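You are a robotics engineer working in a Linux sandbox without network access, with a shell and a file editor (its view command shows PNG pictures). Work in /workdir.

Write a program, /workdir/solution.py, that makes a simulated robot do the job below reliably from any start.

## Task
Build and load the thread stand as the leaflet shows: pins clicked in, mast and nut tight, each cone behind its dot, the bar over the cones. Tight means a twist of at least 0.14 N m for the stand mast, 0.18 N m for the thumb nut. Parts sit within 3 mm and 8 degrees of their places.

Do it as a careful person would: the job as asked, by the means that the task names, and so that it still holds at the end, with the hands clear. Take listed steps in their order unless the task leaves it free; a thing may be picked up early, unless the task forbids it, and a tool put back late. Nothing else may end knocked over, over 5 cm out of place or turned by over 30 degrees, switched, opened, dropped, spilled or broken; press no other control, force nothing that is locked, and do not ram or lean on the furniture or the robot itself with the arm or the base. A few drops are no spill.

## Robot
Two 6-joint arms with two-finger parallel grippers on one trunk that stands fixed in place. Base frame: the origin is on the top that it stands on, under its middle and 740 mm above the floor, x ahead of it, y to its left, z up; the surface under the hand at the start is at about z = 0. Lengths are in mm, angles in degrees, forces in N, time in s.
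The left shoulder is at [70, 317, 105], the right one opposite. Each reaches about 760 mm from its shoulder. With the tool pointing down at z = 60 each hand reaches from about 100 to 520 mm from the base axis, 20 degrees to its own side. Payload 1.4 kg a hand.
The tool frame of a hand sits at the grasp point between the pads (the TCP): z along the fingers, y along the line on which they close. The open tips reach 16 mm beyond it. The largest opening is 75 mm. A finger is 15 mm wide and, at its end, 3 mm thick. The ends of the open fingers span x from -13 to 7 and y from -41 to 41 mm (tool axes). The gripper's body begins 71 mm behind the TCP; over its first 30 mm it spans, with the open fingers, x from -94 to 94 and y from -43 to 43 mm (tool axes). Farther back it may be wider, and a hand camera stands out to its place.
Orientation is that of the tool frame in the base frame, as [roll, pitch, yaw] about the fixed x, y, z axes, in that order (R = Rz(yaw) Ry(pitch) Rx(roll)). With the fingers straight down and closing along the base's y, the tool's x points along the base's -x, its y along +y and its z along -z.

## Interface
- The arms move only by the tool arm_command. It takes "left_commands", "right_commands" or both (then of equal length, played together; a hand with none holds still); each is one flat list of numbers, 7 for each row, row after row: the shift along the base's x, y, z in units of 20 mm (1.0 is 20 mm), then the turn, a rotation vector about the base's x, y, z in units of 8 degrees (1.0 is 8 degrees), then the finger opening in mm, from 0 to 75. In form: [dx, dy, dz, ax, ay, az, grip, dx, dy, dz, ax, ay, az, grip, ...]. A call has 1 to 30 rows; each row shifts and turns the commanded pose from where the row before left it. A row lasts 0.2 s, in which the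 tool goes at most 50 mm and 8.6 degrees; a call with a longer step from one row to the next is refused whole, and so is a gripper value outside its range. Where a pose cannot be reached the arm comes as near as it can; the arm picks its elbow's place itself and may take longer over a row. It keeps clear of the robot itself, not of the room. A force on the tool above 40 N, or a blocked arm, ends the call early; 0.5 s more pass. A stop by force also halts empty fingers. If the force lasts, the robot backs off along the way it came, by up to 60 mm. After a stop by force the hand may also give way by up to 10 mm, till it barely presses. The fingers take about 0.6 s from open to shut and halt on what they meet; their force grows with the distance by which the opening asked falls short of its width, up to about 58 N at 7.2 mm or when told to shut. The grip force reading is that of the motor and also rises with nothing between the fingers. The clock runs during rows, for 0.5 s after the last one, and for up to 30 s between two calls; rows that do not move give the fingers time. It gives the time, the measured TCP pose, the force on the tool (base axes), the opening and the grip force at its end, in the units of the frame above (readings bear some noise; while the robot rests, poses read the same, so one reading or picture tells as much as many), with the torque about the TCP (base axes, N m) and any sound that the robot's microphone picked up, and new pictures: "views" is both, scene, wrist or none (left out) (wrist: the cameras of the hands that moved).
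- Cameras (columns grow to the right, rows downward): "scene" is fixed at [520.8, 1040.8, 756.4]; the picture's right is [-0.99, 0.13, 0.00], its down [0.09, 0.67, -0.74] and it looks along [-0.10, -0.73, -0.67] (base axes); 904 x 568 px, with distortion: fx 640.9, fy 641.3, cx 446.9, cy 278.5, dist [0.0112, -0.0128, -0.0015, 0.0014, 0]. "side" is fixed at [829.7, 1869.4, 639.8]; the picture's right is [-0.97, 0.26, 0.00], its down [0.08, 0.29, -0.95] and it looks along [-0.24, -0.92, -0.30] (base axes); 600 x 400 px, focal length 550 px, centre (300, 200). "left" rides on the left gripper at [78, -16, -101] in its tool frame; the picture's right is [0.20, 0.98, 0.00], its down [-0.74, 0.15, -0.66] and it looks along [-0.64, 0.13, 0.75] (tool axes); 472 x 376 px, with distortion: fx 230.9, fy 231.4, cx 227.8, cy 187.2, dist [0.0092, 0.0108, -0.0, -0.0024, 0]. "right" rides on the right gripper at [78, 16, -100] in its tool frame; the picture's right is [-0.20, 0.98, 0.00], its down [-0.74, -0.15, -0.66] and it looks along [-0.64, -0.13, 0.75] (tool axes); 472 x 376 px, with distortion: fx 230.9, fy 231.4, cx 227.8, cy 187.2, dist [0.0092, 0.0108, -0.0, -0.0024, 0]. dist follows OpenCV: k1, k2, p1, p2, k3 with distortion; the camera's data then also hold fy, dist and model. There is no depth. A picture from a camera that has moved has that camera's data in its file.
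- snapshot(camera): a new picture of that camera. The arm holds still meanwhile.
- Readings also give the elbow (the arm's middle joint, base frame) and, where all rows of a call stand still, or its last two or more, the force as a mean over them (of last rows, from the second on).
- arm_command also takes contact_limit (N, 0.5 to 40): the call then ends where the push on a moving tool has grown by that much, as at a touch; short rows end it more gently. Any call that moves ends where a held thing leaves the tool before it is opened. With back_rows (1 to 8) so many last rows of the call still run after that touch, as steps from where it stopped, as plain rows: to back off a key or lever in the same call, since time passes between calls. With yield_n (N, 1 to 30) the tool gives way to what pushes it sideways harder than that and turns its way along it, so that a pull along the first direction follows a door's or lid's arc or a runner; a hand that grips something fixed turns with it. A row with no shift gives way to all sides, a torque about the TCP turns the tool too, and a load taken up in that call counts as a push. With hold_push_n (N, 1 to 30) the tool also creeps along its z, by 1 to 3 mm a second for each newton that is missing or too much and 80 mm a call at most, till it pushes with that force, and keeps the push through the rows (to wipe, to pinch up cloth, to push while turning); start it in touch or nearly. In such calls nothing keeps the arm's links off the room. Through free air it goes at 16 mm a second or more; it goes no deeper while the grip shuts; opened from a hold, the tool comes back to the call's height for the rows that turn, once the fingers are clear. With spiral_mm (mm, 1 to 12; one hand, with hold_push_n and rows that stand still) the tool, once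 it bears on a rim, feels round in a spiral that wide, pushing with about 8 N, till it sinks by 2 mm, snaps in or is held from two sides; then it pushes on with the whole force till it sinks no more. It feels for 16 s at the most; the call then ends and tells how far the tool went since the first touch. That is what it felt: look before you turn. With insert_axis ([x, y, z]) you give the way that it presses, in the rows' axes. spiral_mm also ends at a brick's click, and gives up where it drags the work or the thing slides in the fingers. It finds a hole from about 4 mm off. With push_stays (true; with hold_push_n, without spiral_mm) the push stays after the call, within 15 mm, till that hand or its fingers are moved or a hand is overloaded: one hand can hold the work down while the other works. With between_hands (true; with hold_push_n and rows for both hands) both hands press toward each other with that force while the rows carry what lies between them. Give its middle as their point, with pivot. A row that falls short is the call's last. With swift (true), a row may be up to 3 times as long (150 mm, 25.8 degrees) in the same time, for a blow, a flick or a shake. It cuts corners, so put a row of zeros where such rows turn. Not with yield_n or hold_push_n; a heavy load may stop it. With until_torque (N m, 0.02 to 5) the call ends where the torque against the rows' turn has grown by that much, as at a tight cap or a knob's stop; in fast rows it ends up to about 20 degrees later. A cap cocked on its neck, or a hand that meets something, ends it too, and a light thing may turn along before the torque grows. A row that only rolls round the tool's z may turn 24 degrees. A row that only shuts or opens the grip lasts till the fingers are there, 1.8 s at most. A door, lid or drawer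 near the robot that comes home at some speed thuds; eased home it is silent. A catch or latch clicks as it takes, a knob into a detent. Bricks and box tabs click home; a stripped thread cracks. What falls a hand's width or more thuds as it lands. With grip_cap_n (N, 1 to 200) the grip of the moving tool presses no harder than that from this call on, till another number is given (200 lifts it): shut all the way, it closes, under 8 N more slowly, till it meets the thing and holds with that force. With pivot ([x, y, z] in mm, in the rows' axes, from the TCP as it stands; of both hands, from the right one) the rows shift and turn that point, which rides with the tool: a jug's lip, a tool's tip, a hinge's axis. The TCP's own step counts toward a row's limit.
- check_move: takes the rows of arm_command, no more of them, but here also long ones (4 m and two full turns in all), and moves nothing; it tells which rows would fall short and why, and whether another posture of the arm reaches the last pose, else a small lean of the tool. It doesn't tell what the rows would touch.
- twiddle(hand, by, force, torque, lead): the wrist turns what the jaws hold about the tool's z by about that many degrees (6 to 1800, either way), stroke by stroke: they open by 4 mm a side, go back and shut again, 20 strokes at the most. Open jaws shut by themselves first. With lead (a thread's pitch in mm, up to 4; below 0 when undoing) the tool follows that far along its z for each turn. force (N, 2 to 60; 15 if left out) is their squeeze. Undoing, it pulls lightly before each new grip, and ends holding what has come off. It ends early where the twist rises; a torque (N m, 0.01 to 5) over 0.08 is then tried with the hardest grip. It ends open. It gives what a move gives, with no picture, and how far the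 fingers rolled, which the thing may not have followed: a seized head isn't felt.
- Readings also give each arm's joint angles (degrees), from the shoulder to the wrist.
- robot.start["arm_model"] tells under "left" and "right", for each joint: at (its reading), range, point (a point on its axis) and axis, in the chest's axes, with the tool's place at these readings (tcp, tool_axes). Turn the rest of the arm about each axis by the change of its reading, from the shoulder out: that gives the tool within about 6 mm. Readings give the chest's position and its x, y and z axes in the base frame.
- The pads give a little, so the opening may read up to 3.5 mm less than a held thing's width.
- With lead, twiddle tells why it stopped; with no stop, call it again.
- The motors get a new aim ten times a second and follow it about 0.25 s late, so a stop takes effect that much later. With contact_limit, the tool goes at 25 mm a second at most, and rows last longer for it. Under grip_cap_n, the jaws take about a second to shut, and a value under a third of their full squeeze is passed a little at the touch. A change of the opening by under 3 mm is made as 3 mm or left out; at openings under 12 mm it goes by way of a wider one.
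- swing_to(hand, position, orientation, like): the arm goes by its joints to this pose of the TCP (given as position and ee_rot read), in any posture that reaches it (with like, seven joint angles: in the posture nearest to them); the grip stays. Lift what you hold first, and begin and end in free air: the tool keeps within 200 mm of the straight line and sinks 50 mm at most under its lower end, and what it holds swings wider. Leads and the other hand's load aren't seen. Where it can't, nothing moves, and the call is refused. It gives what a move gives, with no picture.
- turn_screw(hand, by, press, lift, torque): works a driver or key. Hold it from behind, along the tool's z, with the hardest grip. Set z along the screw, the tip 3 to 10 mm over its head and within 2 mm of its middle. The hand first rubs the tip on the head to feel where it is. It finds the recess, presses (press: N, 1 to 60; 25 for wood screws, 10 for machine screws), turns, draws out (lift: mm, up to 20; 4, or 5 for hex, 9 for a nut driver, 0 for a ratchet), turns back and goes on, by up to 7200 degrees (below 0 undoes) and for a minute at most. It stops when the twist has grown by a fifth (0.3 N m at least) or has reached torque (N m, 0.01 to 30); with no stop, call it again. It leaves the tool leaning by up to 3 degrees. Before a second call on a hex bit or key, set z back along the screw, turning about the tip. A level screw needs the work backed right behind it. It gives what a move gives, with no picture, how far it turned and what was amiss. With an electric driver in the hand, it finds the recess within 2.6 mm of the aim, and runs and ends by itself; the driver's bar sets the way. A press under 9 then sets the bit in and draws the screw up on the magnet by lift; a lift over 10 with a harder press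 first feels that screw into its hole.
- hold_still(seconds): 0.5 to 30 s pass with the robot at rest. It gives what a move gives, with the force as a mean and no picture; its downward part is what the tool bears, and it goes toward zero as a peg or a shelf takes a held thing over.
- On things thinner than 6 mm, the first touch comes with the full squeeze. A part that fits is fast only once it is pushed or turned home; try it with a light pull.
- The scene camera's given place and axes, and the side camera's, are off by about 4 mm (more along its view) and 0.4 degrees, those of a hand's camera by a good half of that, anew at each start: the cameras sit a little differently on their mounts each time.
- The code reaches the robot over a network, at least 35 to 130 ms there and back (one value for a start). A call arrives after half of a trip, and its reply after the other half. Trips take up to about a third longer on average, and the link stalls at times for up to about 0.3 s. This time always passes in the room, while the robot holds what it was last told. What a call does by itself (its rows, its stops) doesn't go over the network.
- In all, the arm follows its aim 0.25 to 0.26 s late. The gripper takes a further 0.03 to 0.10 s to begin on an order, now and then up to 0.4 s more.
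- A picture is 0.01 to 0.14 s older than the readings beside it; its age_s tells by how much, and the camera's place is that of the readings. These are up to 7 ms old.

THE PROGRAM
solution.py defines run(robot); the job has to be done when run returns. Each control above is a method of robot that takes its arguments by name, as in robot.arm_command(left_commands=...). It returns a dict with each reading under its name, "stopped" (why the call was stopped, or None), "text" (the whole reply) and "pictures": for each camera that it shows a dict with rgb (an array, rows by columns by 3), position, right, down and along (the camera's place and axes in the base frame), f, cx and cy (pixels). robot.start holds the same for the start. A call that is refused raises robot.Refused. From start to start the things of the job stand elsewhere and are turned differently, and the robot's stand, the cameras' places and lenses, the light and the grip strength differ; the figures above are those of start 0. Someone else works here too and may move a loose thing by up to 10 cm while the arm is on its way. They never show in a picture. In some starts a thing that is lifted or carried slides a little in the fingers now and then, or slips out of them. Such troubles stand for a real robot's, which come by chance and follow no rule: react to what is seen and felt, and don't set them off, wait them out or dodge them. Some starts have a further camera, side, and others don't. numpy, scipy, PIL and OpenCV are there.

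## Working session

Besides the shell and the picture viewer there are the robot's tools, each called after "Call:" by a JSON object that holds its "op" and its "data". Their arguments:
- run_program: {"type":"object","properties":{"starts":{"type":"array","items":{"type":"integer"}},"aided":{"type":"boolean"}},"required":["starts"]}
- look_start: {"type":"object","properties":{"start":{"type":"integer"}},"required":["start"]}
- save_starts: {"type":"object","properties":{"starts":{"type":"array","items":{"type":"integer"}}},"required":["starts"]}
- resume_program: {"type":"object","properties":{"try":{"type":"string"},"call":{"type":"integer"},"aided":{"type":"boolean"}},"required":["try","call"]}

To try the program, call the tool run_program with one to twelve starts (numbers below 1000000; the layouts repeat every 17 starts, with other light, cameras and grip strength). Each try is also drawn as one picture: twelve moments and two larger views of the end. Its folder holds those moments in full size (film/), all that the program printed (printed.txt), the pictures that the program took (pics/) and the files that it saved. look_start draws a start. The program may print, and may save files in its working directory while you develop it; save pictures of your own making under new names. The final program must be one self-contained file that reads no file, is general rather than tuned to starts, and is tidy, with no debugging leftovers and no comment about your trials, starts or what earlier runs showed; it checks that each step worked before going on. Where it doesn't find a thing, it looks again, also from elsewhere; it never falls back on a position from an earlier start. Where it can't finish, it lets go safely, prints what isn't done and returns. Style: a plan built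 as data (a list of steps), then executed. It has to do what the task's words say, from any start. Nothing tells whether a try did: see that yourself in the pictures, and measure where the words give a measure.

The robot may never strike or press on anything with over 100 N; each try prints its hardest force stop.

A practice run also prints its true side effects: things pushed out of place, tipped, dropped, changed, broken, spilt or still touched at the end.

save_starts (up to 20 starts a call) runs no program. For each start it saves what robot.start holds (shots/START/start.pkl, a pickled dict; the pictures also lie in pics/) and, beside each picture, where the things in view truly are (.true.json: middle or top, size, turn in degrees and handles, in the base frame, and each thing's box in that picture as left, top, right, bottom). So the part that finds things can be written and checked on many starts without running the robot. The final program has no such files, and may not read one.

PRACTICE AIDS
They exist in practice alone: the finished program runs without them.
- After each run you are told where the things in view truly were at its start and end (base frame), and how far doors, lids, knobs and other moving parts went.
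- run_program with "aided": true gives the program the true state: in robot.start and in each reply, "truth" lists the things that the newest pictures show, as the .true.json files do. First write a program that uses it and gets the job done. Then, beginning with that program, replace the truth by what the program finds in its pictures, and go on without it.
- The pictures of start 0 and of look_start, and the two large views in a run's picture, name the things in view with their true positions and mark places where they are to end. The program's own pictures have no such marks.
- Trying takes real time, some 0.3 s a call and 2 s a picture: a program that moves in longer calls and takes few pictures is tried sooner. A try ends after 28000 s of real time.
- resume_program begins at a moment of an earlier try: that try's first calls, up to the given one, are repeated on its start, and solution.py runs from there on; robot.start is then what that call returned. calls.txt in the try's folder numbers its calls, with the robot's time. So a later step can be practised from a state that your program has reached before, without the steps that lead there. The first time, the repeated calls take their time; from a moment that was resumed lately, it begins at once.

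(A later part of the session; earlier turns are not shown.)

```bash
cd /workdir && wc -l dev/src/*.py && cat dev/src/00_head.py dev/src/30_belief.py
```

```text
   118 dev/src/00_head.py
   140 dev/src/10_kin.py
   185 dev/src/20_shapes.py
   192 dev/src/30_belief.py
   282 dev/src/40_vision.py
   104 dev/src/45_find.py
   242 dev/src/50_world.py
   292 dev/src/60_move.py
   122 dev/src/65_survey.py
   199 dev/src/70_grasp.py
   177 dev/src/80_hands.py
   135 dev/src/85_fasten.py
   242 dev/src/90_plan.py
  2430 total
"""Build and load the thread stand as its leaflet shows.

One Kalman filter holds the places of all things and the errors of the arms and cameras; it is
updated by fitting the outlines of the things to every picture. The plan is a list of steps. Each
step picks a part, carries it on a collision-free path, homes in by sight, fits it and checks it.
Lengths are in mm, angles in degrees (rotation vectors in radians), forces in N.
"""
import contextlib
import itertools
import re  # DBG
from dataclasses import dataclass, replace

import cv2
import numpy as np
from scipy.sparse.csgraph import dijkstra
from scipy.spatial.distance import cdist
from scipy.spatial.transform import Rotation

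UP = np.array([0.0, 0.0, 1.0])
DEG = np.pi / 180


class Trouble(Exception):
    """A part of a step did not work out."""


class Blocked(Trouble):
    """There is no clear way for an arm."""


class Astray(Trouble):
    """A thing is not where it was believed to be."""

    def __init__(self, thing):
        super().__init__(f"the {thing.name} is not where it was")
        self.thing = thing


class Slipped(Trouble):
    """The held thing has left the fingers."""

    def __init__(self, thing):
        super().__init__(f"the {thing.name} has slipped out of the fingers")
        self.thing = thing


# ---------------------------------------------------------------- rigid motions

def rot(vector):
    return cv2.Rodrigues(np.array(vector, float))[0]


def rotvec(R):
    return Rotation.from_matrix(R).as_rotvec()


def norm(v):
    return np.linalg.norm(v, axis=-1)


def unit(v):
    return v / (norm(v)[..., None] + 1e-12)


def pose(p=(0, 0, 0), R=None, yaw=0.0):
    T = np.eye(4)
    T[:3, :3] = rot(UP * yaw * DEG) if R is None else R
    T[:3, 3] = p
    return T


def inv(T):
    return pose(-T[:3, :3].T @ T[:3, 3], T[:3, :3].T)


def carry(T, points):
    return np.asarray(points, float) @ T[:3, :3].T + T[:3, 3]


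def shifted(T, by):
    return pose(T[:3, 3] + by, T[:3, :3])


def turned(T, vector, about):
    R = rot(vector)
    return pose(about + R @ (T[:3, 3] - about), R @ T[:3, :3])


def blend(A, B, t):
    turn = rot(t * rotvec(B[:3, :3] @ A[:3, :3].T))
    return pose(A[:3, 3] + t * (B[:3, 3] - A[:3, 3]), turn @ A[:3, :3])


def angle_between(A, B):
    return norm(rotvec(B[:3, :3] @ A[:3, :3].T)) / DEG


def bearing(v):
    return np.arctan2(v[1], v[0]) / DEG


def towards(heading):
    return np.array([np.cos(heading * DEG), np.sin(heading * DEG), 0.0])


def wrap(angle, period=360):
    return (angle + period / 2) % period - period / 2


def lying(T):
    return T[2, 2] < 0.7


def tool_pose(p, heading, pitch):
    """The fingers close along a level line and lean from straight down towards the heading."""
    return pose(p, rot(UP * heading * DEG) @ rot((0, -pitch * DEG, 0)) @ np.diag([-1.0, 1, -1]))


# ---------------------------------------------------------------- what is known, and how well

class Belief:
    """The joint covariance of all frames' errors."""

    def __init__(self):
        self.cov = np.zeros((0, 0))
        self.frames = []

    def admit(self, frame, sigma):
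        start = len(self.cov)
        self.cov = np.pad(self.cov, (0, len(sigma)))
        frame.index = np.arange(start, len(self.cov))
        self.frames.append(frame)
        self.loosen(frame.index, sigma)

    def reset(self, index, cov):
        self.cov[index] = 0
        self.cov[:, index] = 0
        self.cov[np.ix_(index, index)] = cov

    def loosen(self, index, sigma):
        self.cov[index, index] += np.square(sigma)

    def nudge(self, change):
        for frame in self.frames:
            if change[frame.index].any():
                frame.nudge(change[frame.index])

    def observe(self, slopes, miss, sigma):
        """Learn that slopes @ errors equals miss."""
        slopes = np.atleast_2d(slopes)
        gain = self.cov @ slopes.T @ np.linalg.inv(
            slopes @ self.cov @ slopes.T + np.eye(len(slopes)) * np.square(sigma))
        self.cov = self.cov - gain @ slopes @ self.cov
        self.nudge(gain @ np.atleast_1d(miss))

    def drop_last(self):
        start = self.frames.pop().index[0]
        self.cov = self.cov[:start, :start]

    def save(self):
        return self.cov.copy(), [(frame.parent, frame.value.copy()) for frame in self.frames]

    def restore(self, saved):
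        self.cov = saved[0].copy()
        for frame, (parent, value) in zip(self.frames, saved[1]):
            frame.parent, frame.value = parent, value.copy()


def spread(xy=0.0, z=0.0, tilt=0.0, yaw=0.0):
    return np.array([xy, xy, z, tilt * DEG, tilt * DEG, yaw * DEG])


def twists_at(twists, point):
    """Twists with their shift taken at a point instead of the origin."""
    return np.vstack([twists[:3] - np.cross(point, twists[3:].T).T, twists[3:]])


class Frame:
    """An uncertain pose relative to a parent frame (None: the robot's base frame)."""

    def __init__(self, belief, parent, value, sigma):
        self.belief, self.parent, self.value = belief, parent, value
        belief.admit(self, sigma)

    def pose(self):
        return self.parent.pose() @ self.value if self.parent else self.value

    def at(self, point=(0, 0, 0)):
        return carry(self.pose(), point)

    def nudge(self, change):
        self.value = self.value @ pose(change[:3], rot(change[3:]))

    def twists(self):
        """How each error moves this frame: rows of shift at the base's origin, then of turn."""
        out = self.parent.twists() if self.parent else np.zeros((6, len(self.belief.cov)))
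        T = self.pose()
        out[:3, self.index[:3]] = out[3:, self.index[3:]] = T[:3, :3]
        out[:3, self.index[3:]] = np.cross(T[:3, 3], T[:3, :3].T).T
        return out


class Fixed:
    """A pose that is taken as sure relative to a frame."""

    def __init__(self, parent, T):
        self.parent, self.value, self.twists = parent, inv(parent.pose()) @ T, parent.twists

    def pose(self):
        return self.parent.pose() @ self.value


class Joints:
    """An arm's read angles, put right by a lasting offset and a changing play in each joint and by
    an error of its base. The errors cancel at the TCP in the posture in which it was zeroed."""

    OFFSET = np.array([0.5, 0.6, 0.9, 3.0, 1.4, 2.6])
    PLAY = np.array([0.15, 0.15, 0.2, 0.3, 0.3, 0.25])
    ZEROED = np.array([0.5, 25, 74, 82, 90, 0.5])

    def __init__(self, belief, side):
        self.belief, self.side, self.q, self.value = belief, side, self.ZEROED, np.zeros(12)
        self.parent = self.base = Frame(belief, None, pose(), spread(60, 60, 0.7, 0.05))
        self.cached = (None, None)
        belief.admit(self, np.r_[self.OFFSET, self.PLAY])
        belief.observe(twists_at(self.twists(), self.pose()[:3, 3])[:3], np.zeros(3), 1.5)

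    def update(self, q):
        """Take a new reading; the play is forgotten as far as the joints have moved."""
        keep = np.exp(-(np.abs(q - self.q) + 0.1 * norm(q - self.q)) / 2) * 0.97
        play, cov = self.index[6:], self.belief.cov
        self.value[6:] *= keep
        cov[play] *= keep[:, None]
        cov[:, play] *= keep
        self.belief.loosen(play, self.PLAY * np.sqrt(1 - keep ** 2))
        self.q = q

    def error(self):
        return self.value[:6] + self.value[6:]

    def solved(self):
        q = self.q + self.error()
        if not np.array_equal(q, self.cached[0]):
            self.cached = q, [a[0] for a in forward(self.side, q)]
        return self.cached[1]

    def pose(self):
        return self.base.value @ self.solved()[0]

    def nudge(self, change):
        self.value = self.value + change

    def twists(self):
        _, points, axes = self.solved()
        points, axes = carry(self.base.value, points), axes @ self.base.value[:3, :3].T
        out = self.base.twists()
        out[:, self.index] = np.tile(np.c_[np.cross(points, axes), axes].T * DEG, 2)
        return out


class Thing(Frame):
    """A thing on the table, on another thing or in a hand; its origin is the middle of its foot."""

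    def __init__(self, belief, kind, parent, value, sigma, colour=None):
        super().__init__(belief, parent, value, sigma)
        self.kind, self.colour = kind, colour
        self.plainness = 1.0  # lowered when the thing has proved hard to make out
        self.name = f"{colour} {kind}" if colour else kind
        self.shape = cone_shape(colour) if kind == "cone" else SHAPES[kind]

    def put(self, parent, value, sigma):
        """Forget the thing's place and give it a new one, with errors along the parent's axes."""
        self.parent, self.value = parent, value
        axes = np.kron(np.eye(2), value[:3, :3])
        self.belief.reset(self.index, axes.T * np.square(sigma) @ axes)

    def hand_over(self, parent):
        """From now on the thing rides with another frame; what is known of its place is kept."""
        T = self.pose()
        twists = twists_at(self.twists() - parent.twists(), T[:3, 3])
        change = np.eye(len(self.belief.cov))
        change[self.index] = np.vstack([T[:3, :3].T @ twists[:3], T[:3, :3].T @ twists[3:]])
        self.belief.cov = change @ self.belief.cov @ change.T
        self.parent, self.value = parent, inv(parent.pose()) @ T

    def rides_on(self, other):
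        return self.parent is other or isinstance(self.parent, Thing) and self.parent.rides_on(other)

    def outline(self, eye, step):
        return self.shape.outline(eye, step)


class Fingers:
    """The open fingers as a mark by which a hand's camera finds its place on the hand."""

    shape = None

    def __init__(self, tool, gap):
        self.pose, self.twists, self.gap = tool.pose, tool.twists, gap

    def outline(self, eye, step):
        rows = []
        for finger, (a, b) in itertools.product((-1, 1), FINGER_EDGES):
            points = (np.linspace(a, b, 16) + (0, self.gap / 2, 0)) * (1, finger, 1)
            tangent = unit(points[-1] - points[0])
            outward = finger * unit(np.cross(points[0] - eye, tangent))
            rows += [np.r_[p, tangent, outward, CONTRAST["dark"], 0] for p in points]
        return np.array(rows)
```

```bash
cd /workdir && cat dev/src/50_world.py
```

```text
# ---------------------------------------------------------------- the robot and its surroundings

LOOSE = [("holder", None)] * 4 + [("cone", c) for c in THREAD_COLOURS] \
    + [("bar", None), ("nut", None), ("cushion", None)]
IN_RACK = [("mast", pose((0, RACK_MAST, RACK_FLOOR)), spread(0.6, 0.1, 0.7))] \
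    + [("pin", pose((0, y, RACK_FLOOR)), spread(0.5, 0.1, 1)) for y in RACK_PINS]
LEAFLET_ON_EASEL = pose((-55, 0, 130), rot((0, -60 * DEG, 0)))


class Arm:
    """An arm's read joint angles (q), those it was told (aim), and where its tool truly is."""

    def __init__(self, belief, side, start):
        self.side, self.held, self.grip, self.parked = side, None, OPEN, False
        self.spin = 0.0  # from which side of the held thing the hand reaches
        self.refuge = None  # the pose in free air from which the hand went to its work
        self.shunned = np.zeros((0, 6))  # postures in which the robot would go no farther
        self.joints = Joints(belief, side)
        self.read(start)
        self.tool = Frame(belief, self.joints, pose(), spread(1, 1, 0.3, 0.3))
        mount = inv(self.joints.pose()) @ camera_pose(start["pictures"][side])
        self.camera = Frame(belief, self.tool, mount, spread(2, 3.5, 0.25, 0.25))
        self.aim = self.q.copy()
        self.lag, self.way, self.doubt = FRICTION_LAG.copy(), np.zeros(6), 1.0

    def angles_in(self, reply):
        R = Rotation.from_euler("xyz", reply[f"{self.side}_ee_rot"], degrees=True).as_matrix()
        q = inverse(self.side, pose(reply[f"{self.side}_position"], R))[0]
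        coarse = np.delete(reply[f"{self.side}_joint angles"], 2)
        return q if np.abs(q - coarse).max() < 1.5 else coarse

    def read(self, reply):
        self.q, self.gap = self.angles_in(reply), reply[f"{self.side}_finger_gap"]
        self.force = np.array(reply[f"{self.side}_force"])
        self.torque = np.array(reply[f"{self.side}_torque"])
        self.joints.update(self.q)

    def angles_for(self, T):
        """The readings at which the tool truly is at these poses."""
        T = inv(self.joints.base.value) @ T @ inv(self.tool.value)
        return inverse(self.side, T) - self.joints.error()

    def tool_at(self, q):
        T = forward(self.side, q + self.joints.error())[0]
        return self.joints.base.value @ T @ self.tool.value

    def give(self, q, push):
        """How far the joints give way when the TCP presses down with a force."""
        T, points, axes = (a[0] for a in forward(self.side, q + self.joints.error()))
        return push * np.cross(T[:3, 3] - points, axes)[:, 2] / 1000 / STIFFNESS

    def learn(self, miss, way, moved):
        """Adapt to the sag and friction that made the joints miss their goal; the more so, the
        farther they have moved."""
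        self.doubt += 0.06 + min(moved / 25, 1)
        self.doubt /= self.doubt + 1
        self.aim = self.aim - self.doubt * miss * np.abs(way)
        self.lag = np.clip(self.lag + 0.07 * miss * way, 0.6 * FRICTION_LAG, 1.8 * FRICTION_LAG)

    def balls_at(self, q, hand):
        """The given balls of the hand followed by those of the links, for rows of readings."""
        T, points, axes = forward(self.side, q + self.joints.error())
        T = self.joints.base.value @ T @ self.tool.value
        points += (carry(self.joints.base.value, points) - points) * np.c_[[0, 0, 0.5, 1, 1, 1]]
        centres = hand[:, :3] @ T[:, :3, :3].transpose(0, 2, 1) + T[:, None, :3, 3]
        radii = np.broadcast_to(hand[:, 3:], (len(T), len(hand), 1))
        return np.concatenate([np.dstack([centres, radii]), link_balls(points, axes, self.side)], 1)

    def balls(self):
        return np.vstack([self.balls_at(self.q, hand_balls(self.side, self.gap))[0],
                          foot_balls(self.side)])


class World:
    """Keeps track of the robot and the things from readings and pictures."""

    def __init__(self, robot):
        self.robot, self.belief, self.sounds, start = robot, Belief(), "", robot.start
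        self.arms = {side: Arm(self.belief, side, start) for side in SIGN}
        self.table = Frame(self.belief, None, pose(), spread(12, yaw=0.6))
        self.scene = Frame(self.belief, self.table, camera_pose(start["pictures"]["scene"]),
                           spread(4, 7, 0.4, 0.4))
        self.gains = {name: np.ones(3) for name in start["pictures"]}
        self.things, self.plate, self.rack, self.dots, self.lost = [], None, None, None, None
        for side, arm in self.arms.items():
            view = self.view(side, start["pictures"][side])
            fit(self.belief, view, [Fingers(arm.tool, arm.gap)], [])

    def call(self, control, **arguments):
        try:
            reply = getattr(self.robot, control)(**arguments)
        except self.robot.Refused as refusal:
            raise Trouble(f"the robot refused a call ({refusal})") from refusal
        self.sounds += str(reply.get("heard", ""))
        if "left_position" in reply:
            for arm in self.arms.values():
                arm.read(reply)
        return reply

    def other(self, arm):
        return self.arms["left" if arm.side == "right" else "right"]

    def all(self, kind, colour=None):
        return [t for t in self.things if t.kind == kind and t.colour == colour]

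    def add(self, kind, parent, value, sigma, colour=None):
        self.things.append(Thing(self.belief, kind, parent, value, sigma, colour))
        return self.things[-1]

    def view(self, name, picture):
        arm = self.arms.get(name)
        balls = np.vstack([POLE_BALLS] + [a.balls() for a in self.arms.values() if a is not arm])
        view = View(picture, arm.camera if arm else self.scene, balls)
        if arm:
            view.covered = view.silhouette(carry(arm.tool.pose(), piece)
                                           for piece in hand_outlines(name, arm.gap))
        self.gains[name] = view.balance(self.gains[name])
        return view

    def look(self, name, picture=None):
        """Take a picture and learn from it; view.support tells how well each thing fitted."""
        picture = picture or self.call("snapshot", camera=name)["pictures"][name]
        view = self.view(name, picture)
        for thing in self.things:
            if thing.parent is self.table:
                self.belief.loosen(thing.index, spread(0.1, yaw=0.03))
        self.match(view, [t for t in self.things if t.kind != "easel" and t is not self.lost], 0.4)
        if name in self.arms:
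            if self.arms[name].held:
                self.follow_slide(view, self.arms[name])
            view.camera = Fixed(self.table, view.pose())
        note("look", name, view)  # DBG
        return view

    def follow_slide(self, view, arm):
        thing = arm.held
        for sigma, gain in ((spread(z=7), 0.05), (spread(2, 6, 3, 3 * bool(thing.shape.slabs)), 0.14)):
            self.reconsider(view, thing, sigma, gain, arm)

    def reconsider(self, view, thing, sigma, gain, arm=None):
        """Take a thing, maybe in an arm's hand, to have shifted if that suits a view clearly better."""
        saved, (count, share) = self.belief.save(), view.support[thing]
        needed, points = max(share + gain, 0.62), count * share + 2.5
        before = thing.value  # DBG
        self.belief.loosen(thing.index, sigma)
        if arm:
            self.centre_in_hand(arm)
        (count, share), = fit(self.belief, view, [thing], self.things, needed)
        if share >= needed and count * share > points:
            note("SLID", thing.name, view.support[thing][1], share, inv(before) @ thing.value)  # DBG
            view.support[thing] = count, share
        else:
            self.belief.restore(saved)

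    def centre_in_hand(self, arm):
        """Learn that the pads hold the thing midway between them and square to them."""
        thing = arm.held
        pinch = carry(inv(thing.value), (0, 0, 0))
        points = [(0, 0, pinch[2] - 40), (0, 0, pinch[2] + 40)]
        if thing.shape.slabs:
            points += [(0, 40, pinch[2])]
        across = thing.value[1, :3]
        slopes = np.zeros((len(points), len(self.belief.cov)))
        slopes[:, thing.index] = [np.r_[across, np.cross(p, across)] for p in points]
        self.belief.observe(slopes, -carry(thing.value, points)[:, 1], 0.4)

    def match(self, view, group, needed, leeway=1000.0):
        support = fit(self.belief, view, group, self.things, needed, leeway) if group else []
        view.support.update(zip(group, support))
        return support

    def trial(self, views, group, needed=0.55, leeway=10.0):
        """Fit a group to views; returns its number of visible outline points and the share of
        them that lie on edges, both counted over the views that show it best."""
        ranked = sorted(views, key=lambda view: -len(Edges(view, group, self.things)))[:3]
        for view in ranked:
            self.match(view, group, needed, leeway)
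        support = [s for view in ranked for s in Edges(view, group, self.things).support()]
        count = sum(n for n, _ in support)
        return count, sum(n * share for n, share in support) / max(count, 1)

    def best_of(self, views, group, poses, needed=0.62, enough=0.85):
        """Move the first of a group to that one of the poses from which the group fits best."""
        best, kept, saved = needed, None, self.belief.save()
        for T in poses:
            group[0].put(self.table, inv(self.table.pose()) @ T,
                         spread(40, 0.1, 0.03, 8 if lying(T) else 4 * bool(group[0].shape.slabs)))
            count, share = self.trial(views, group, leeway=20 if lying(T) else 10)
            if count >= 25 and share > best:
                best, kept = share, self.belief.save()
            self.belief.restore(saved)
            if best > enough:
                break
        if kept:
            self.belief.restore(kept)
        return kept is not None

    def vacant(self, T, group):
        """Whether a thing could stand at T without cutting into others or the robot's feet."""
        point = carry(T, [(0, 0, 4)])
        feet = np.vstack([POLE_BALLS[:1], *(foot_balls(side)[:1] for side in SIGN)])
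        return (norm(feet[:, :2] - point[:, :2]) > 60).all() and all(
            other.shape.distance(carry(inv(other.pose()), point))[0] > 8
            for other in self.things if other not in group)

    def locate(self, views, thing, within=np.inf):
        """Look for a thing on the table; it keeps its old place if it is not found. One that is
        sought within some distance of that place may have fallen over."""
        group = [thing] + [t for t in self.things if t.rides_on(thing)]
        if thing.kind == "rack":
            known = [thing.pose()] if thing is self.rack else []
            return self.best_of(views, group, known + Search(views, []).racks(), 0.5, 0.65)
        search = Search(views, [t for t in self.things if t not in group])

        def places(kind, count, yaws=(0,)):
            free = [T for T in search.places(kind, thing.colour)
                    if self.vacant(T, group) and norm(T[:2, 3] - thing.at()[:2]) < within]
            return [T @ pose(yaw=yaw) for T in free[:count] for yaw in yaws]

        if thing.kind == "plate":
            return self.best_of(views, group, places("plate", 2, (0, 180)), 0.65, 1)
        if thing.kind in FALLEN and within < np.inf:
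            fallen = [T @ FALLEN[thing.kind] for T in places(f"fallen {thing.kind}", 3, (0, 180))]
            return self.best_of(views, group, places(thing.kind, 3) + fallen, enough=1)
        return self.best_of(views, group, places(thing.kind, 5))

    def discover(self, views, kind, colour=None, riders=()):
        """Add a thing, with those that ride on it, if the views show one."""
        count = len(self.things)
        thing = self.add(kind, self.table, pose((0, 0, -500)), spread(), colour)
        for rider, value, sigma in riders:
            self.add(rider, thing, value, sigma)
        if self.locate(views, thing):
            return thing
        while len(self.things) > count:
            gone = self.things.pop()
            for view in views:
                view.support.pop(gone, None)
            self.belief.drop_last()
        return None
```

```bash
cd /workdir && cat dev/src/60_move.py dev/src/65_survey.py
```

```text
# ---------------------------------------------------------------- keeping clear

BACK_OF_TABLE = 350.0  # in the plate's frame
TRAVEL_MARGIN = 18.0


class Space:
    """The room that one arm has with its fingers at some gap. With work (a thing and a pose for it),
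    the empty hand is at that thing, and its fingertips may come close to what lies under it."""

    def __init__(self, world, arm, gap, floor=0.0, alone=False, work=None):
        self.arm, self.floor = arm, floor
        self.hand, poses = hand_balls(arm.side, gap), {t: t.pose() for t in world.things}
        if work:
            poses.update([work])
        elif arm.held:
            balls = arm.held.shape.balls()
            balls[:, :3] = carry(arm.held.value, balls[:, :3])
            self.hand = np.vstack([self.hand, balls])
            del poses[arm.held]
        self.slack = np.r_[(self.hand[:, 2] > -10) * 9.0 * bool(work), np.zeros(LINK_BALLS)]
        self.solids = {t: (inv(T), t.shape, bool(work) and t.shape.distance(
            carry(inv(T), [work[1][:3, 3]]))[0] < 15) for t, T in poses.items()}
        self.back = inv(world.plate.pose())[0] if world.plate else np.zeros(4)
        other = world.other(arm)
        balls = shoulder_balls(other.side) if alone else other.balls()
        self.robot = np.vstack([POLE_BALLS + [0, 0, 0, 12], balls + [0, 0, 0, 24],
                                guard_balls(other.side)])

    def clearance(self, q):
        """The least distance from anything, for rows of readings; -99 where out of range."""
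        q = np.atleast_2d(q)
        out, valid = np.full(len(q), -99.0), joint_margin(q) > 1.5
        if not valid.any():
            return out
        balls = self.arm.balls_at(q[valid], self.hand)
        centres, radii = balls[..., :3].reshape(-1, 3), balls[..., 3].ravel()
        slack = np.tile(self.slack, len(balls))
        gaps = np.minimum(centres[:, 2] + slack,
                          BACK_OF_TABLE - centres @ self.back[:3] - self.back[3])
        for to_local, shape, under in self.solids.values():
            local = carry(to_local, centres)
            near = ((local[:, 2] < shape.height + radii + 40)
                    & (norm(local[:, :2]) < shape.radius + radii + 40))
            if near.any():
                gaps[near] = np.minimum(gaps[near], shape.distance(local[near]) + under * slack[near])
        gaps = (gaps - radii).reshape(len(balls), -1)
        count = len(self.hand)
        hand = balls[:, :count]
        low = (hand[..., 2] - hand[..., 3] + self.slack[:count]).min(1) - self.floor
        outer = np.concatenate([hand[:, ::3], balls[:, count - 1:-3]], 1)
        apart = cdist(outer[..., :3].reshape(-1, 3), self.robot[:, :3]) - self.robot[:, 3]
        apart = (apart.min(1).reshape(len(balls), -1) - outer[..., 3]).min(1)
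        guard = np.tile(guard_balls(self.arm.side), (len(balls), 1, 1))
        own = np.concatenate([balls[:, -10:] + [0, 0, 0, 10], guard], 1)
        inner = (norm(hand[:, :, None, :3] - own[:, None, :, :3]) - hand[:, :, None, 3]
                 - own[:, None, :, 3]).min((1, 2))
        shunned = 2.5 * cdist(q[valid], self.arm.shunned).min(1, initial=99) - 15
        out[valid] = np.min([gaps.min(1), low, apart, inner, shunned], 0)
        return out

    def marks(self, q):
        """A few points of the arm, side by side, whose shift measures the length of a move."""
        balls = self.arm.balls_at(q, np.array([(0, 0, 0, 0), (80, 0, -100, 0), (0, 60, -60, 0)]))
        return balls[:, [0, 1, 2, 5], :3].reshape(len(balls), -1) / 2

    def passable(self, a, b, margin, ends=(99, 99)):
        """Whether the straight way in joint space is clear; near tight ends less will do."""
        length = norm(np.diff(self.marks(np.linspace(a, b, 5)), axis=0)).sum()
        t = np.linspace(0, 1, 3 + int(length / 9))
        needed = np.minimum(margin, np.minimum(ends[0] - 1 + 0.12 * length * t,
                                               ends[1] - 1 + 0.12 * length * (1 - t)))
        q = a + t[:, None] * (b - a)
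        return all((self.clearance(q[k::4]) > needed[k::4]).all() for k in (2, 0, 1, 3))

    def route(self, start, goal, rng, margin=TRAVEL_MARGIN):
        """A short clear chain of postures over a random road map, or None. Each link that proves
        blocked makes those like it dearer."""
        ends = self.clearance([start, goal])
        if self.passable(start, goal, margin, ends):
            return [goal]
        near = []
        for T in self.arm.tool_at(np.array([start, goal])):
            for k in range(70):
                by = rng.normal(size=3) * k * [0.8, 0.8, 0] + UP * rng.uniform(10, 50 + 2 * k)
                lean = -T[:3, 1] * rng.uniform(0, 0.5 * k) * DEG + UP * rng.normal() * k * 0.4 * DEG
                near.append(shifted(turned(T, lean, T[:3, 3]), by))
        nodes = np.vstack([self.arm.angles_for(np.array(near)), postures(self.arm, rng, 250)])
        nodes = np.vstack([start, goal, nodes[self.clearance(nodes) > margin + 3]])
        ends = np.r_[ends, np.full(len(nodes), 99)]
        marks = self.marks(nodes)
        apart, clear = cdist(marks, marks) + 0.6 * cdist(nodes, nodes), set()
        cost, likeness = 25 + apart * (1 + apart / 3000), np.exp(-apart / 100)
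        for _ in range(500):
            length, before = dijkstra(cost, indices=1, return_predecessors=True)
            if not np.isfinite(length[0]):
                break
            chain = [0]
            while chain[-1] != 1:
                chain.append(before[chain[-1]])
            for a, b in zip(chain, chain[1:]):
                if (a, b) not in clear and not self.passable(*nodes[[a, b]], margin, ends[[a, b]]):
                    alike = np.outer(likeness[a], likeness[b])
                    cost += 40 * (alike + alike.T)
                    cost[a, b] = cost[b, a] = np.inf
                    break
                clear.add((a, b))
            else:
                return list(nodes[chain[1:]])
        return None


def postures(arm, rng, count, heights=(130, 380), reach=(170, 520), pitches=(5, 65)):
    """Random postures with the fingers' closing line level."""
    azimuth = -SIGN[arm.side] * rng.uniform(-75, 100, count)
    poses = [tool_pose(arm_base(arm.side) * [1, 1, 0] + rng.uniform(*reach) * towards(a)
                       + UP * rng.uniform(*heights), a + rng.normal() * 35, rng.uniform(*pitches))
             for a in azimuth]
    q = arm.angles_for(np.array(poses))
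    return q[(joint_margin(q) > 4) & (q[:, 1] > -40)]


# ---------------------------------------------------------------- moving

def rows_along(side, start, path, pace):
    """The angles at which the rows end that lead through a list of angles, easing in and out."""
    fine = np.vstack([start] + [np.linspace(a, b, 2 + int(np.abs(b - a).max() * 2))[1:]
                                for a, b in zip([start, *path], path)])
    T = forward(side, fine)[0]
    turns = Rotation.from_matrix(T[1:, :3, :3] @ T[:-1, :3, :3].transpose(0, 2, 1)).magnitude()
    steps = np.maximum(norm(np.diff(T[:, :3, 3], axis=0)), turns / DEG * 5.5)
    steps = np.maximum(steps, np.abs(np.diff(fine, axis=0)).max(1) * 4.5) + 1e-9
    way = np.r_[0, np.cumsum(steps)]
    middle = way[1:] - steps / 2
    speed = np.minimum(pace, np.sqrt(40 + 22 * np.minimum(middle, way[-1] - middle)))
    clock = np.r_[0, np.cumsum(steps / speed)]
    ticks = np.linspace(0, clock[-1], 2 + int(clock[-1]))[1:]
    return np.stack([np.interp(ticks, clock, angles) for angles in fine.T], 1)


def commands(side, start, ends, grip):
    T = forward(side, np.vstack([start, ends]))[0]
    turns = Rotation.from_matrix(T[1:, :3, :3] @ T[:-1, :3, :3].transpose(0, 2, 1)).as_rotvec()
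    rows = np.c_[np.diff(T[:, :3, 3], axis=0) / 20, turns / DEG / 8, np.full(len(ends), grip)]
    return {f"{side}_commands": rows.ravel().tolist()}


class Mover(World):
    """Moves the arms: along planned routes, along lines, and in fine steps."""

    def __init__(self, robot):
        super().__init__(robot)
        self.rng, self.busy = np.random.default_rng(0), self.arms["right"]

    def play(self, arm, ends, **options):
        """Command one row for each set of angles; returns why the robot stopped short, if it did."""
        self.busy = arm
        for k in range(0, len(ends), 30):
            part = ends[k:k + 30]
            reply = self.call("arm_command", **options, **commands(arm.side, arm.aim, part, arm.grip))
            arm.aim = part[-1]
            if reply["stopped"] or "out of reach" in reply["text"]:
                arm.aim = arm.q.copy()
                return reply["stopped"] or "out of reach"
        return None

    def proceed(self, arm, ends):
        stop = self.play(arm, ends)
        if stop == "out of reach":
            arm.shunned = np.vstack([arm.shunned, arm.q])
        if stop and "left the tool" in stop:
            if arm.held:
                raise Slipped(arm.held)
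        elif stop:
            raise Trouble(f"the {arm.side} arm fell short ({stop})")

    def follow(self, arm, path, pace=40.0, push=None):
        """Go through a list of angles, leading each joint by the lag of its friction. With push,
        the hand is expected to bear on something, and presses down by that much."""
        aims, before, moved = [], arm.q, np.abs(path[-1] - arm.q).max()
        for q in path:
            way = np.sign(q - before) * (np.abs(q - before) > 0.04)
            arm.way, before = np.where(way, way, arm.way / 2), q
            aims.append(q + arm.lag * arm.way + arm.give(q, push or 0))
        self.proceed(arm, rows_along(arm.side, arm.aim, aims, pace))
        if push is None:
            arm.learn((path[-1] - arm.q).clip(-1.5, 1.5), way, moved)

    def set_grip(self, arm, gap, **options):
        arm.grip = float(np.clip(gap, 0, OPEN))
        self.play(arm, arm.aim[None], **options)

    def relax(self, arm):
        """Stop pressing and twisting."""
        arm.way = np.zeros(6)
        self.play(arm, rows_along(arm.side, arm.aim, [arm.q], 20))

    def line(self, arm, T):
        """Readings along the straight line from the tool's pose to T."""
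        start = arm.tool.pose()
        count = 1 + int(norm(T[:3, 3] - start[:3, 3]) / 10 + angle_between(start, T) / 4)
        q = arm.angles_for(np.array([blend(start, T, (k + 1) / count) for k in range(count)]))
        if joint_margin(q).min() < 0:
            raise Trouble(f"the {arm.side} arm cannot reach along its line")
        return q

    def steer(self, arm, T, pace=12.0, push=None):
        self.follow(arm, self.line(arm, T), pace, push)

    def alight(self, arm, T):
        """Come down to T with a run-up in every joint, so that their friction acts the same way
        each time, and as it will on the way further down."""
        q, above = arm.angles_for(np.array([T, shifted(T, 2 * UP)]))
        self.follow(arm, [above + 0.25 * np.sign(above - q), q], 7)

    def settle(self, arm, T, within, height):
        """Steer until the tool is that near to T, sideways and in height, or nearly so."""
        for leniency in np.linspace(1, 2.2, 9):
            miss = T[:3, 3] - arm.tool.at()
            note("  settle", miss, angle_between(T, arm.tool.pose()))  # DBG
            if max(norm(miss[:2]) / within, abs(miss[2]) / height,
                   angle_between(T, arm.tool.pose()) / 2) < leniency:
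                return
            self.steer(arm, T)
        raise Trouble(f"the {arm.side} hand does not get to its place")

    def travel(self, arm, goal, gap=None, floor=0.0):
        """Go to a posture by a clear route; the other arm makes way if it has to."""
        gap = min(arm.gap, OPEN) if gap is None else gap
        for attempt in range(4):
            space = Space(self, arm, max(gap, arm.gap), floor=floor)
            apart = Space(self, arm, max(gap, arm.gap), floor=floor, alone=True)
            if attempt == 1 or space.clearance(goal) < min(apart.clearance(goal)[0], 35):
                self.make_way(self.other(arm), arm, goal, floor)
                space = Space(self, arm, max(gap, arm.gap), floor=floor)
            path = space.route(arm.q, goal, self.rng, TRAVEL_MARGIN - 3 * attempt)
            if path:
                arm.parked, arm.refuge = False, None
                if not arm.held:
                    arm.grip = gap
                self.follow(arm, path, 28 if arm.held else 42)
                arm.refuge = arm.tool.pose()
                return
        raise Blocked(f"there is no clear way for the {arm.side} arm")

    def make_way(self, arm, user, goal, floor=0.0):
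        """Draw an arm back to a posture far from where the other one is and wants to be."""
        space = Space(self, arm, arm.gap, floor=floor)
        q = postures(arm, self.rng, 400, (240, 320), (170, 300))
        wanted = user.balls_at(np.linspace(user.q, goal, 4), hand_balls(user.side, OPEN)[::-6])
        mine = arm.balls_at(q, space.hand[::-6])[:, :-3, :3]
        apart = cdist(mine.reshape(-1, 3), wanted[..., :3].reshape(-1, 3)).min(1).reshape(len(q), -1)
        merit = (apart.min(1).clip(0, 330) + 0.3 * apart.clip(0, 330).mean(1) - 0.5 * np.abs(q[:, 0] - 10)
                 - 0.4 * np.abs(q[:, 4] - 90) - 0.3 * np.abs(q[:, 5])
                 + 20 * (space.clearance(q) - TRAVEL_MARGIN - 12).clip(None, 0))
        for k in np.argsort(-merit)[:3]:
            path = space.route(arm.q, q[k], self.rng)
            if path:
                arm.refuge = None
                self.follow(arm, path)
                arm.parked = True
                return

    def rise(self, arm):
        """Lift a hand from its first pose to above all that stands on the table."""
        T, base = arm.tool.pose(), arm_base(arm.side)
        azimuth = bearing(T[:3, 3] - base)
        lifted = tool_pose(T[:3, 3] + 55 * UP, bearing(-T[:3, 0]), 18)
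        high = tool_pose(base * [1, 1, 0] + 290 * towards(azimuth) + 265 * UP, azimuth, 35)
        self.follow(arm, [*self.line(arm, lifted), arm.angles_for(high)[0]], 25)

    def vantage(self, arms, points, worth, floor=0.0):
        """The arm and posture from which a hand's camera sees the most worth of some points."""
        best = (0, None, None)
        for arm in arms:
            q = postures(arm, self.rng, 500, (max(floor, 60) + 30, 330), (130, 460), (-20, 50))
            q = q[Space(self, arm, arm.gap, floor=floor).clearance(q) > TRAVEL_MARGIN + 4]
            for angles, T in zip(q, arm.tool_at(q) @ arm.camera.value):
                merit = worth @ sight(T, points) / (1 + norm(angles - arm.q) / 900)
                best = max(best, (merit, arm, angles), key=lambda entry: entry[0])
        return best[1:]


def sight(camera, points):
    """How well a hand's camera shows points, in the part of its picture clear of the fingers."""
    x, y, z = carry(inv(camera), points).T
    rays = points - camera[:3, 3]
    steep = np.clip(-unit(rays)[:, 2] / 0.6, 0, 1)
    return ((np.abs(x) < 0.9 * z) & (y > -0.7 * z) & (y < -0.2 * z)) * steep \
        * np.clip(380 / norm(rays), 0, 1) ** 2


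# ---------------------------------------------------------------- surveying the table

ABOVE_ALL = 205.0
TABLE_GRID = np.array([(x, y, 0.0) for x in range(60, 800, 40) for y in range(-680, 700, 40)])


class Surveyor(Mover):
    """Finds the things at the start, and again when one is not where it was."""

    def missing(self):
        wanted = [("plate", None), ("rack", None), *LOOSE]
        for thing in self.things:
            if (thing.kind, thing.colour) in wanted:
                wanted.remove((thing.kind, thing.colour))
        return wanted

    def take_stock(self, views):
        """Add all that the views show; big things first, as they hide or resemble small ones."""
        if not self.plate:
            self.plate = self.discover(views, "plate")
            if not self.plate:
                return
            self.add_leaflet(views)
        self.rack = self.rack or self.discover(views, "rack", riders=IN_RACK)
        for kind, colour in dict.fromkeys(self.missing()):
            while (kind, colour) in self.missing() and self.rack and self.discover(views, kind, colour):
                pass
        order, votes = Search(views, []).dots(self.plate.pose())
        if not self.dots and votes.min() >= 10:
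            self.dots, self.plate.shape = order, plate_shape(order)

    def add_leaflet(self, views):
        """The leaflet stands on its easel behind the plate."""
        easel = self.add("easel", self.table, pose(), spread())
        leaflet = self.add("leaflet", easel, LEAFLET_ON_EASEL, spread(1, 1, 0.5, 0.1))
        fits, saved = [], self.belief.save()
        for y in (-55, -115, 5):
            easel.put(self.table, self.plate.value @ pose((250, y, 0)), spread(25, yaw=4))
            count, share = self.trial(views, [leaflet], 0.45, 100)
            fits.append((count * share ** 3, self.belief.save()))
            self.belief.restore(saved)
        self.belief.restore(max(fits, key=lambda entry: entry[0])[1])

    def overlook(self, arms, points, worth, floor=0.0):
        """Look at some points with the hand's camera that can see them best."""
        arm, q = self.vantage(arms, points, worth, floor)
        if arm:
            with contextlib.suppress(Blocked):
                self.travel(arm, q, floor=floor)
        return self.look((arm or arms[0]).side)

    def open_ground(self):
        """Points of the table within reach, and not behind the plate's back edge."""
        points = TABLE_GRID[np.any([norm(TABLE_GRID - arm_base(s)) < 740 for s in SIGN], 0)]
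        if self.plate:
            points = points[carry(inv(self.plate.pose()), points)[:, 0] < BACK_OF_TABLE - 40]
        for easel in self.all("easel"):
            points = points[easel.shape.distance(carry(inv(easel.pose()), points)) > 10]
        return points

    def survey(self):
        arms = list(self.arms.values())
        views = [self.view("scene", self.robot.start["pictures"]["scene"])]
        for arm in arms:
            self.rise(arm)
        views.append(self.look("scene"))
        self.take_stock(views)
        points = self.open_ground()
        worth = np.exp(-(norm(points - (300, 0, 0)) / 550) ** 2) * (1 - 0.8 * views[-1].shows(points))
        for k in range(14):
            if k < len(arms) and self.plate:
                marks = self.plate.at([(x, y, 10) for x in (-60, 60) for y in (-170, -60, 60, 170)])
                views.append(self.overlook([arms[k]], marks, np.ones(len(marks)), ABOVE_ALL))
            elif self.missing() or not self.dots:
                views.append(self.overlook(arms, points, worth, ABOVE_ALL))
            else:
                return
            worth *= 1 - 0.8 * sight(views[-1].pose(), points)
            self.take_stock(views)
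        if self.missing() or not self.dots:
            raise Trouble(f"could not find: {[kind for kind, _ in self.missing()] or 'the dots'}")

    def review(self):
        """See by the scene's camera whether all stands where it stood, and follow what has moved."""
        view = self.look("scene")
        for thing in self.things:
            count, share = view.support.get(thing, (0, 0))
            if thing.parent is self.table and count >= 15 and share < 0.4:
                before = thing.at()  # DBG
                self.locate([view], thing, 130)
                note("REVIEW", thing.name, count, share, before, thing.at())  # DBG
        return view

    def seek(self, thing, guesses=()):
        """Find a thing that is not where it was, looking from elsewhere if need be. Guesses are
        places off the table's top where it may be."""
        arms = [arm for arm in self.arms.values() if not arm.held]
        self.lost, points = thing, self.open_ground()
        worth = 0.02 + np.exp(-(norm(points[:, :2] - thing.at()[:2]) / 140) ** 2)
        self.call("hold_still", seconds=4)
        close = self.look(self.busy.side)
        for attempt in range(7):
            views = [self.review(), close]
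            if self.recognise(views, thing, guesses) or self.locate(views, thing, 160 + 100 * attempt):
                note("FOUND", thing.name, attempt, thing.pose())  # DBG
                self.lost = None
                return
            close = self.overlook(arms, points, worth, ABOVE_ALL)
            worth *= 1 - 0.7 * sight(close.pose(), points)
        raise Trouble(f"the {thing.name} is nowhere to be found")

    def recognise(self, views, thing, guesses):
        saved = self.belief.save()
        for guess in guesses:
            thing.put(guess.parent, guess.value.copy(), spread(1, 4, 1, 20 * bool(thing.shape.slabs)))
            count, share = self.trial(views, [thing], leeway=60)
            if count >= 25 and share > 0.7:
                return True
            self.belief.restore(saved)
        return False
```

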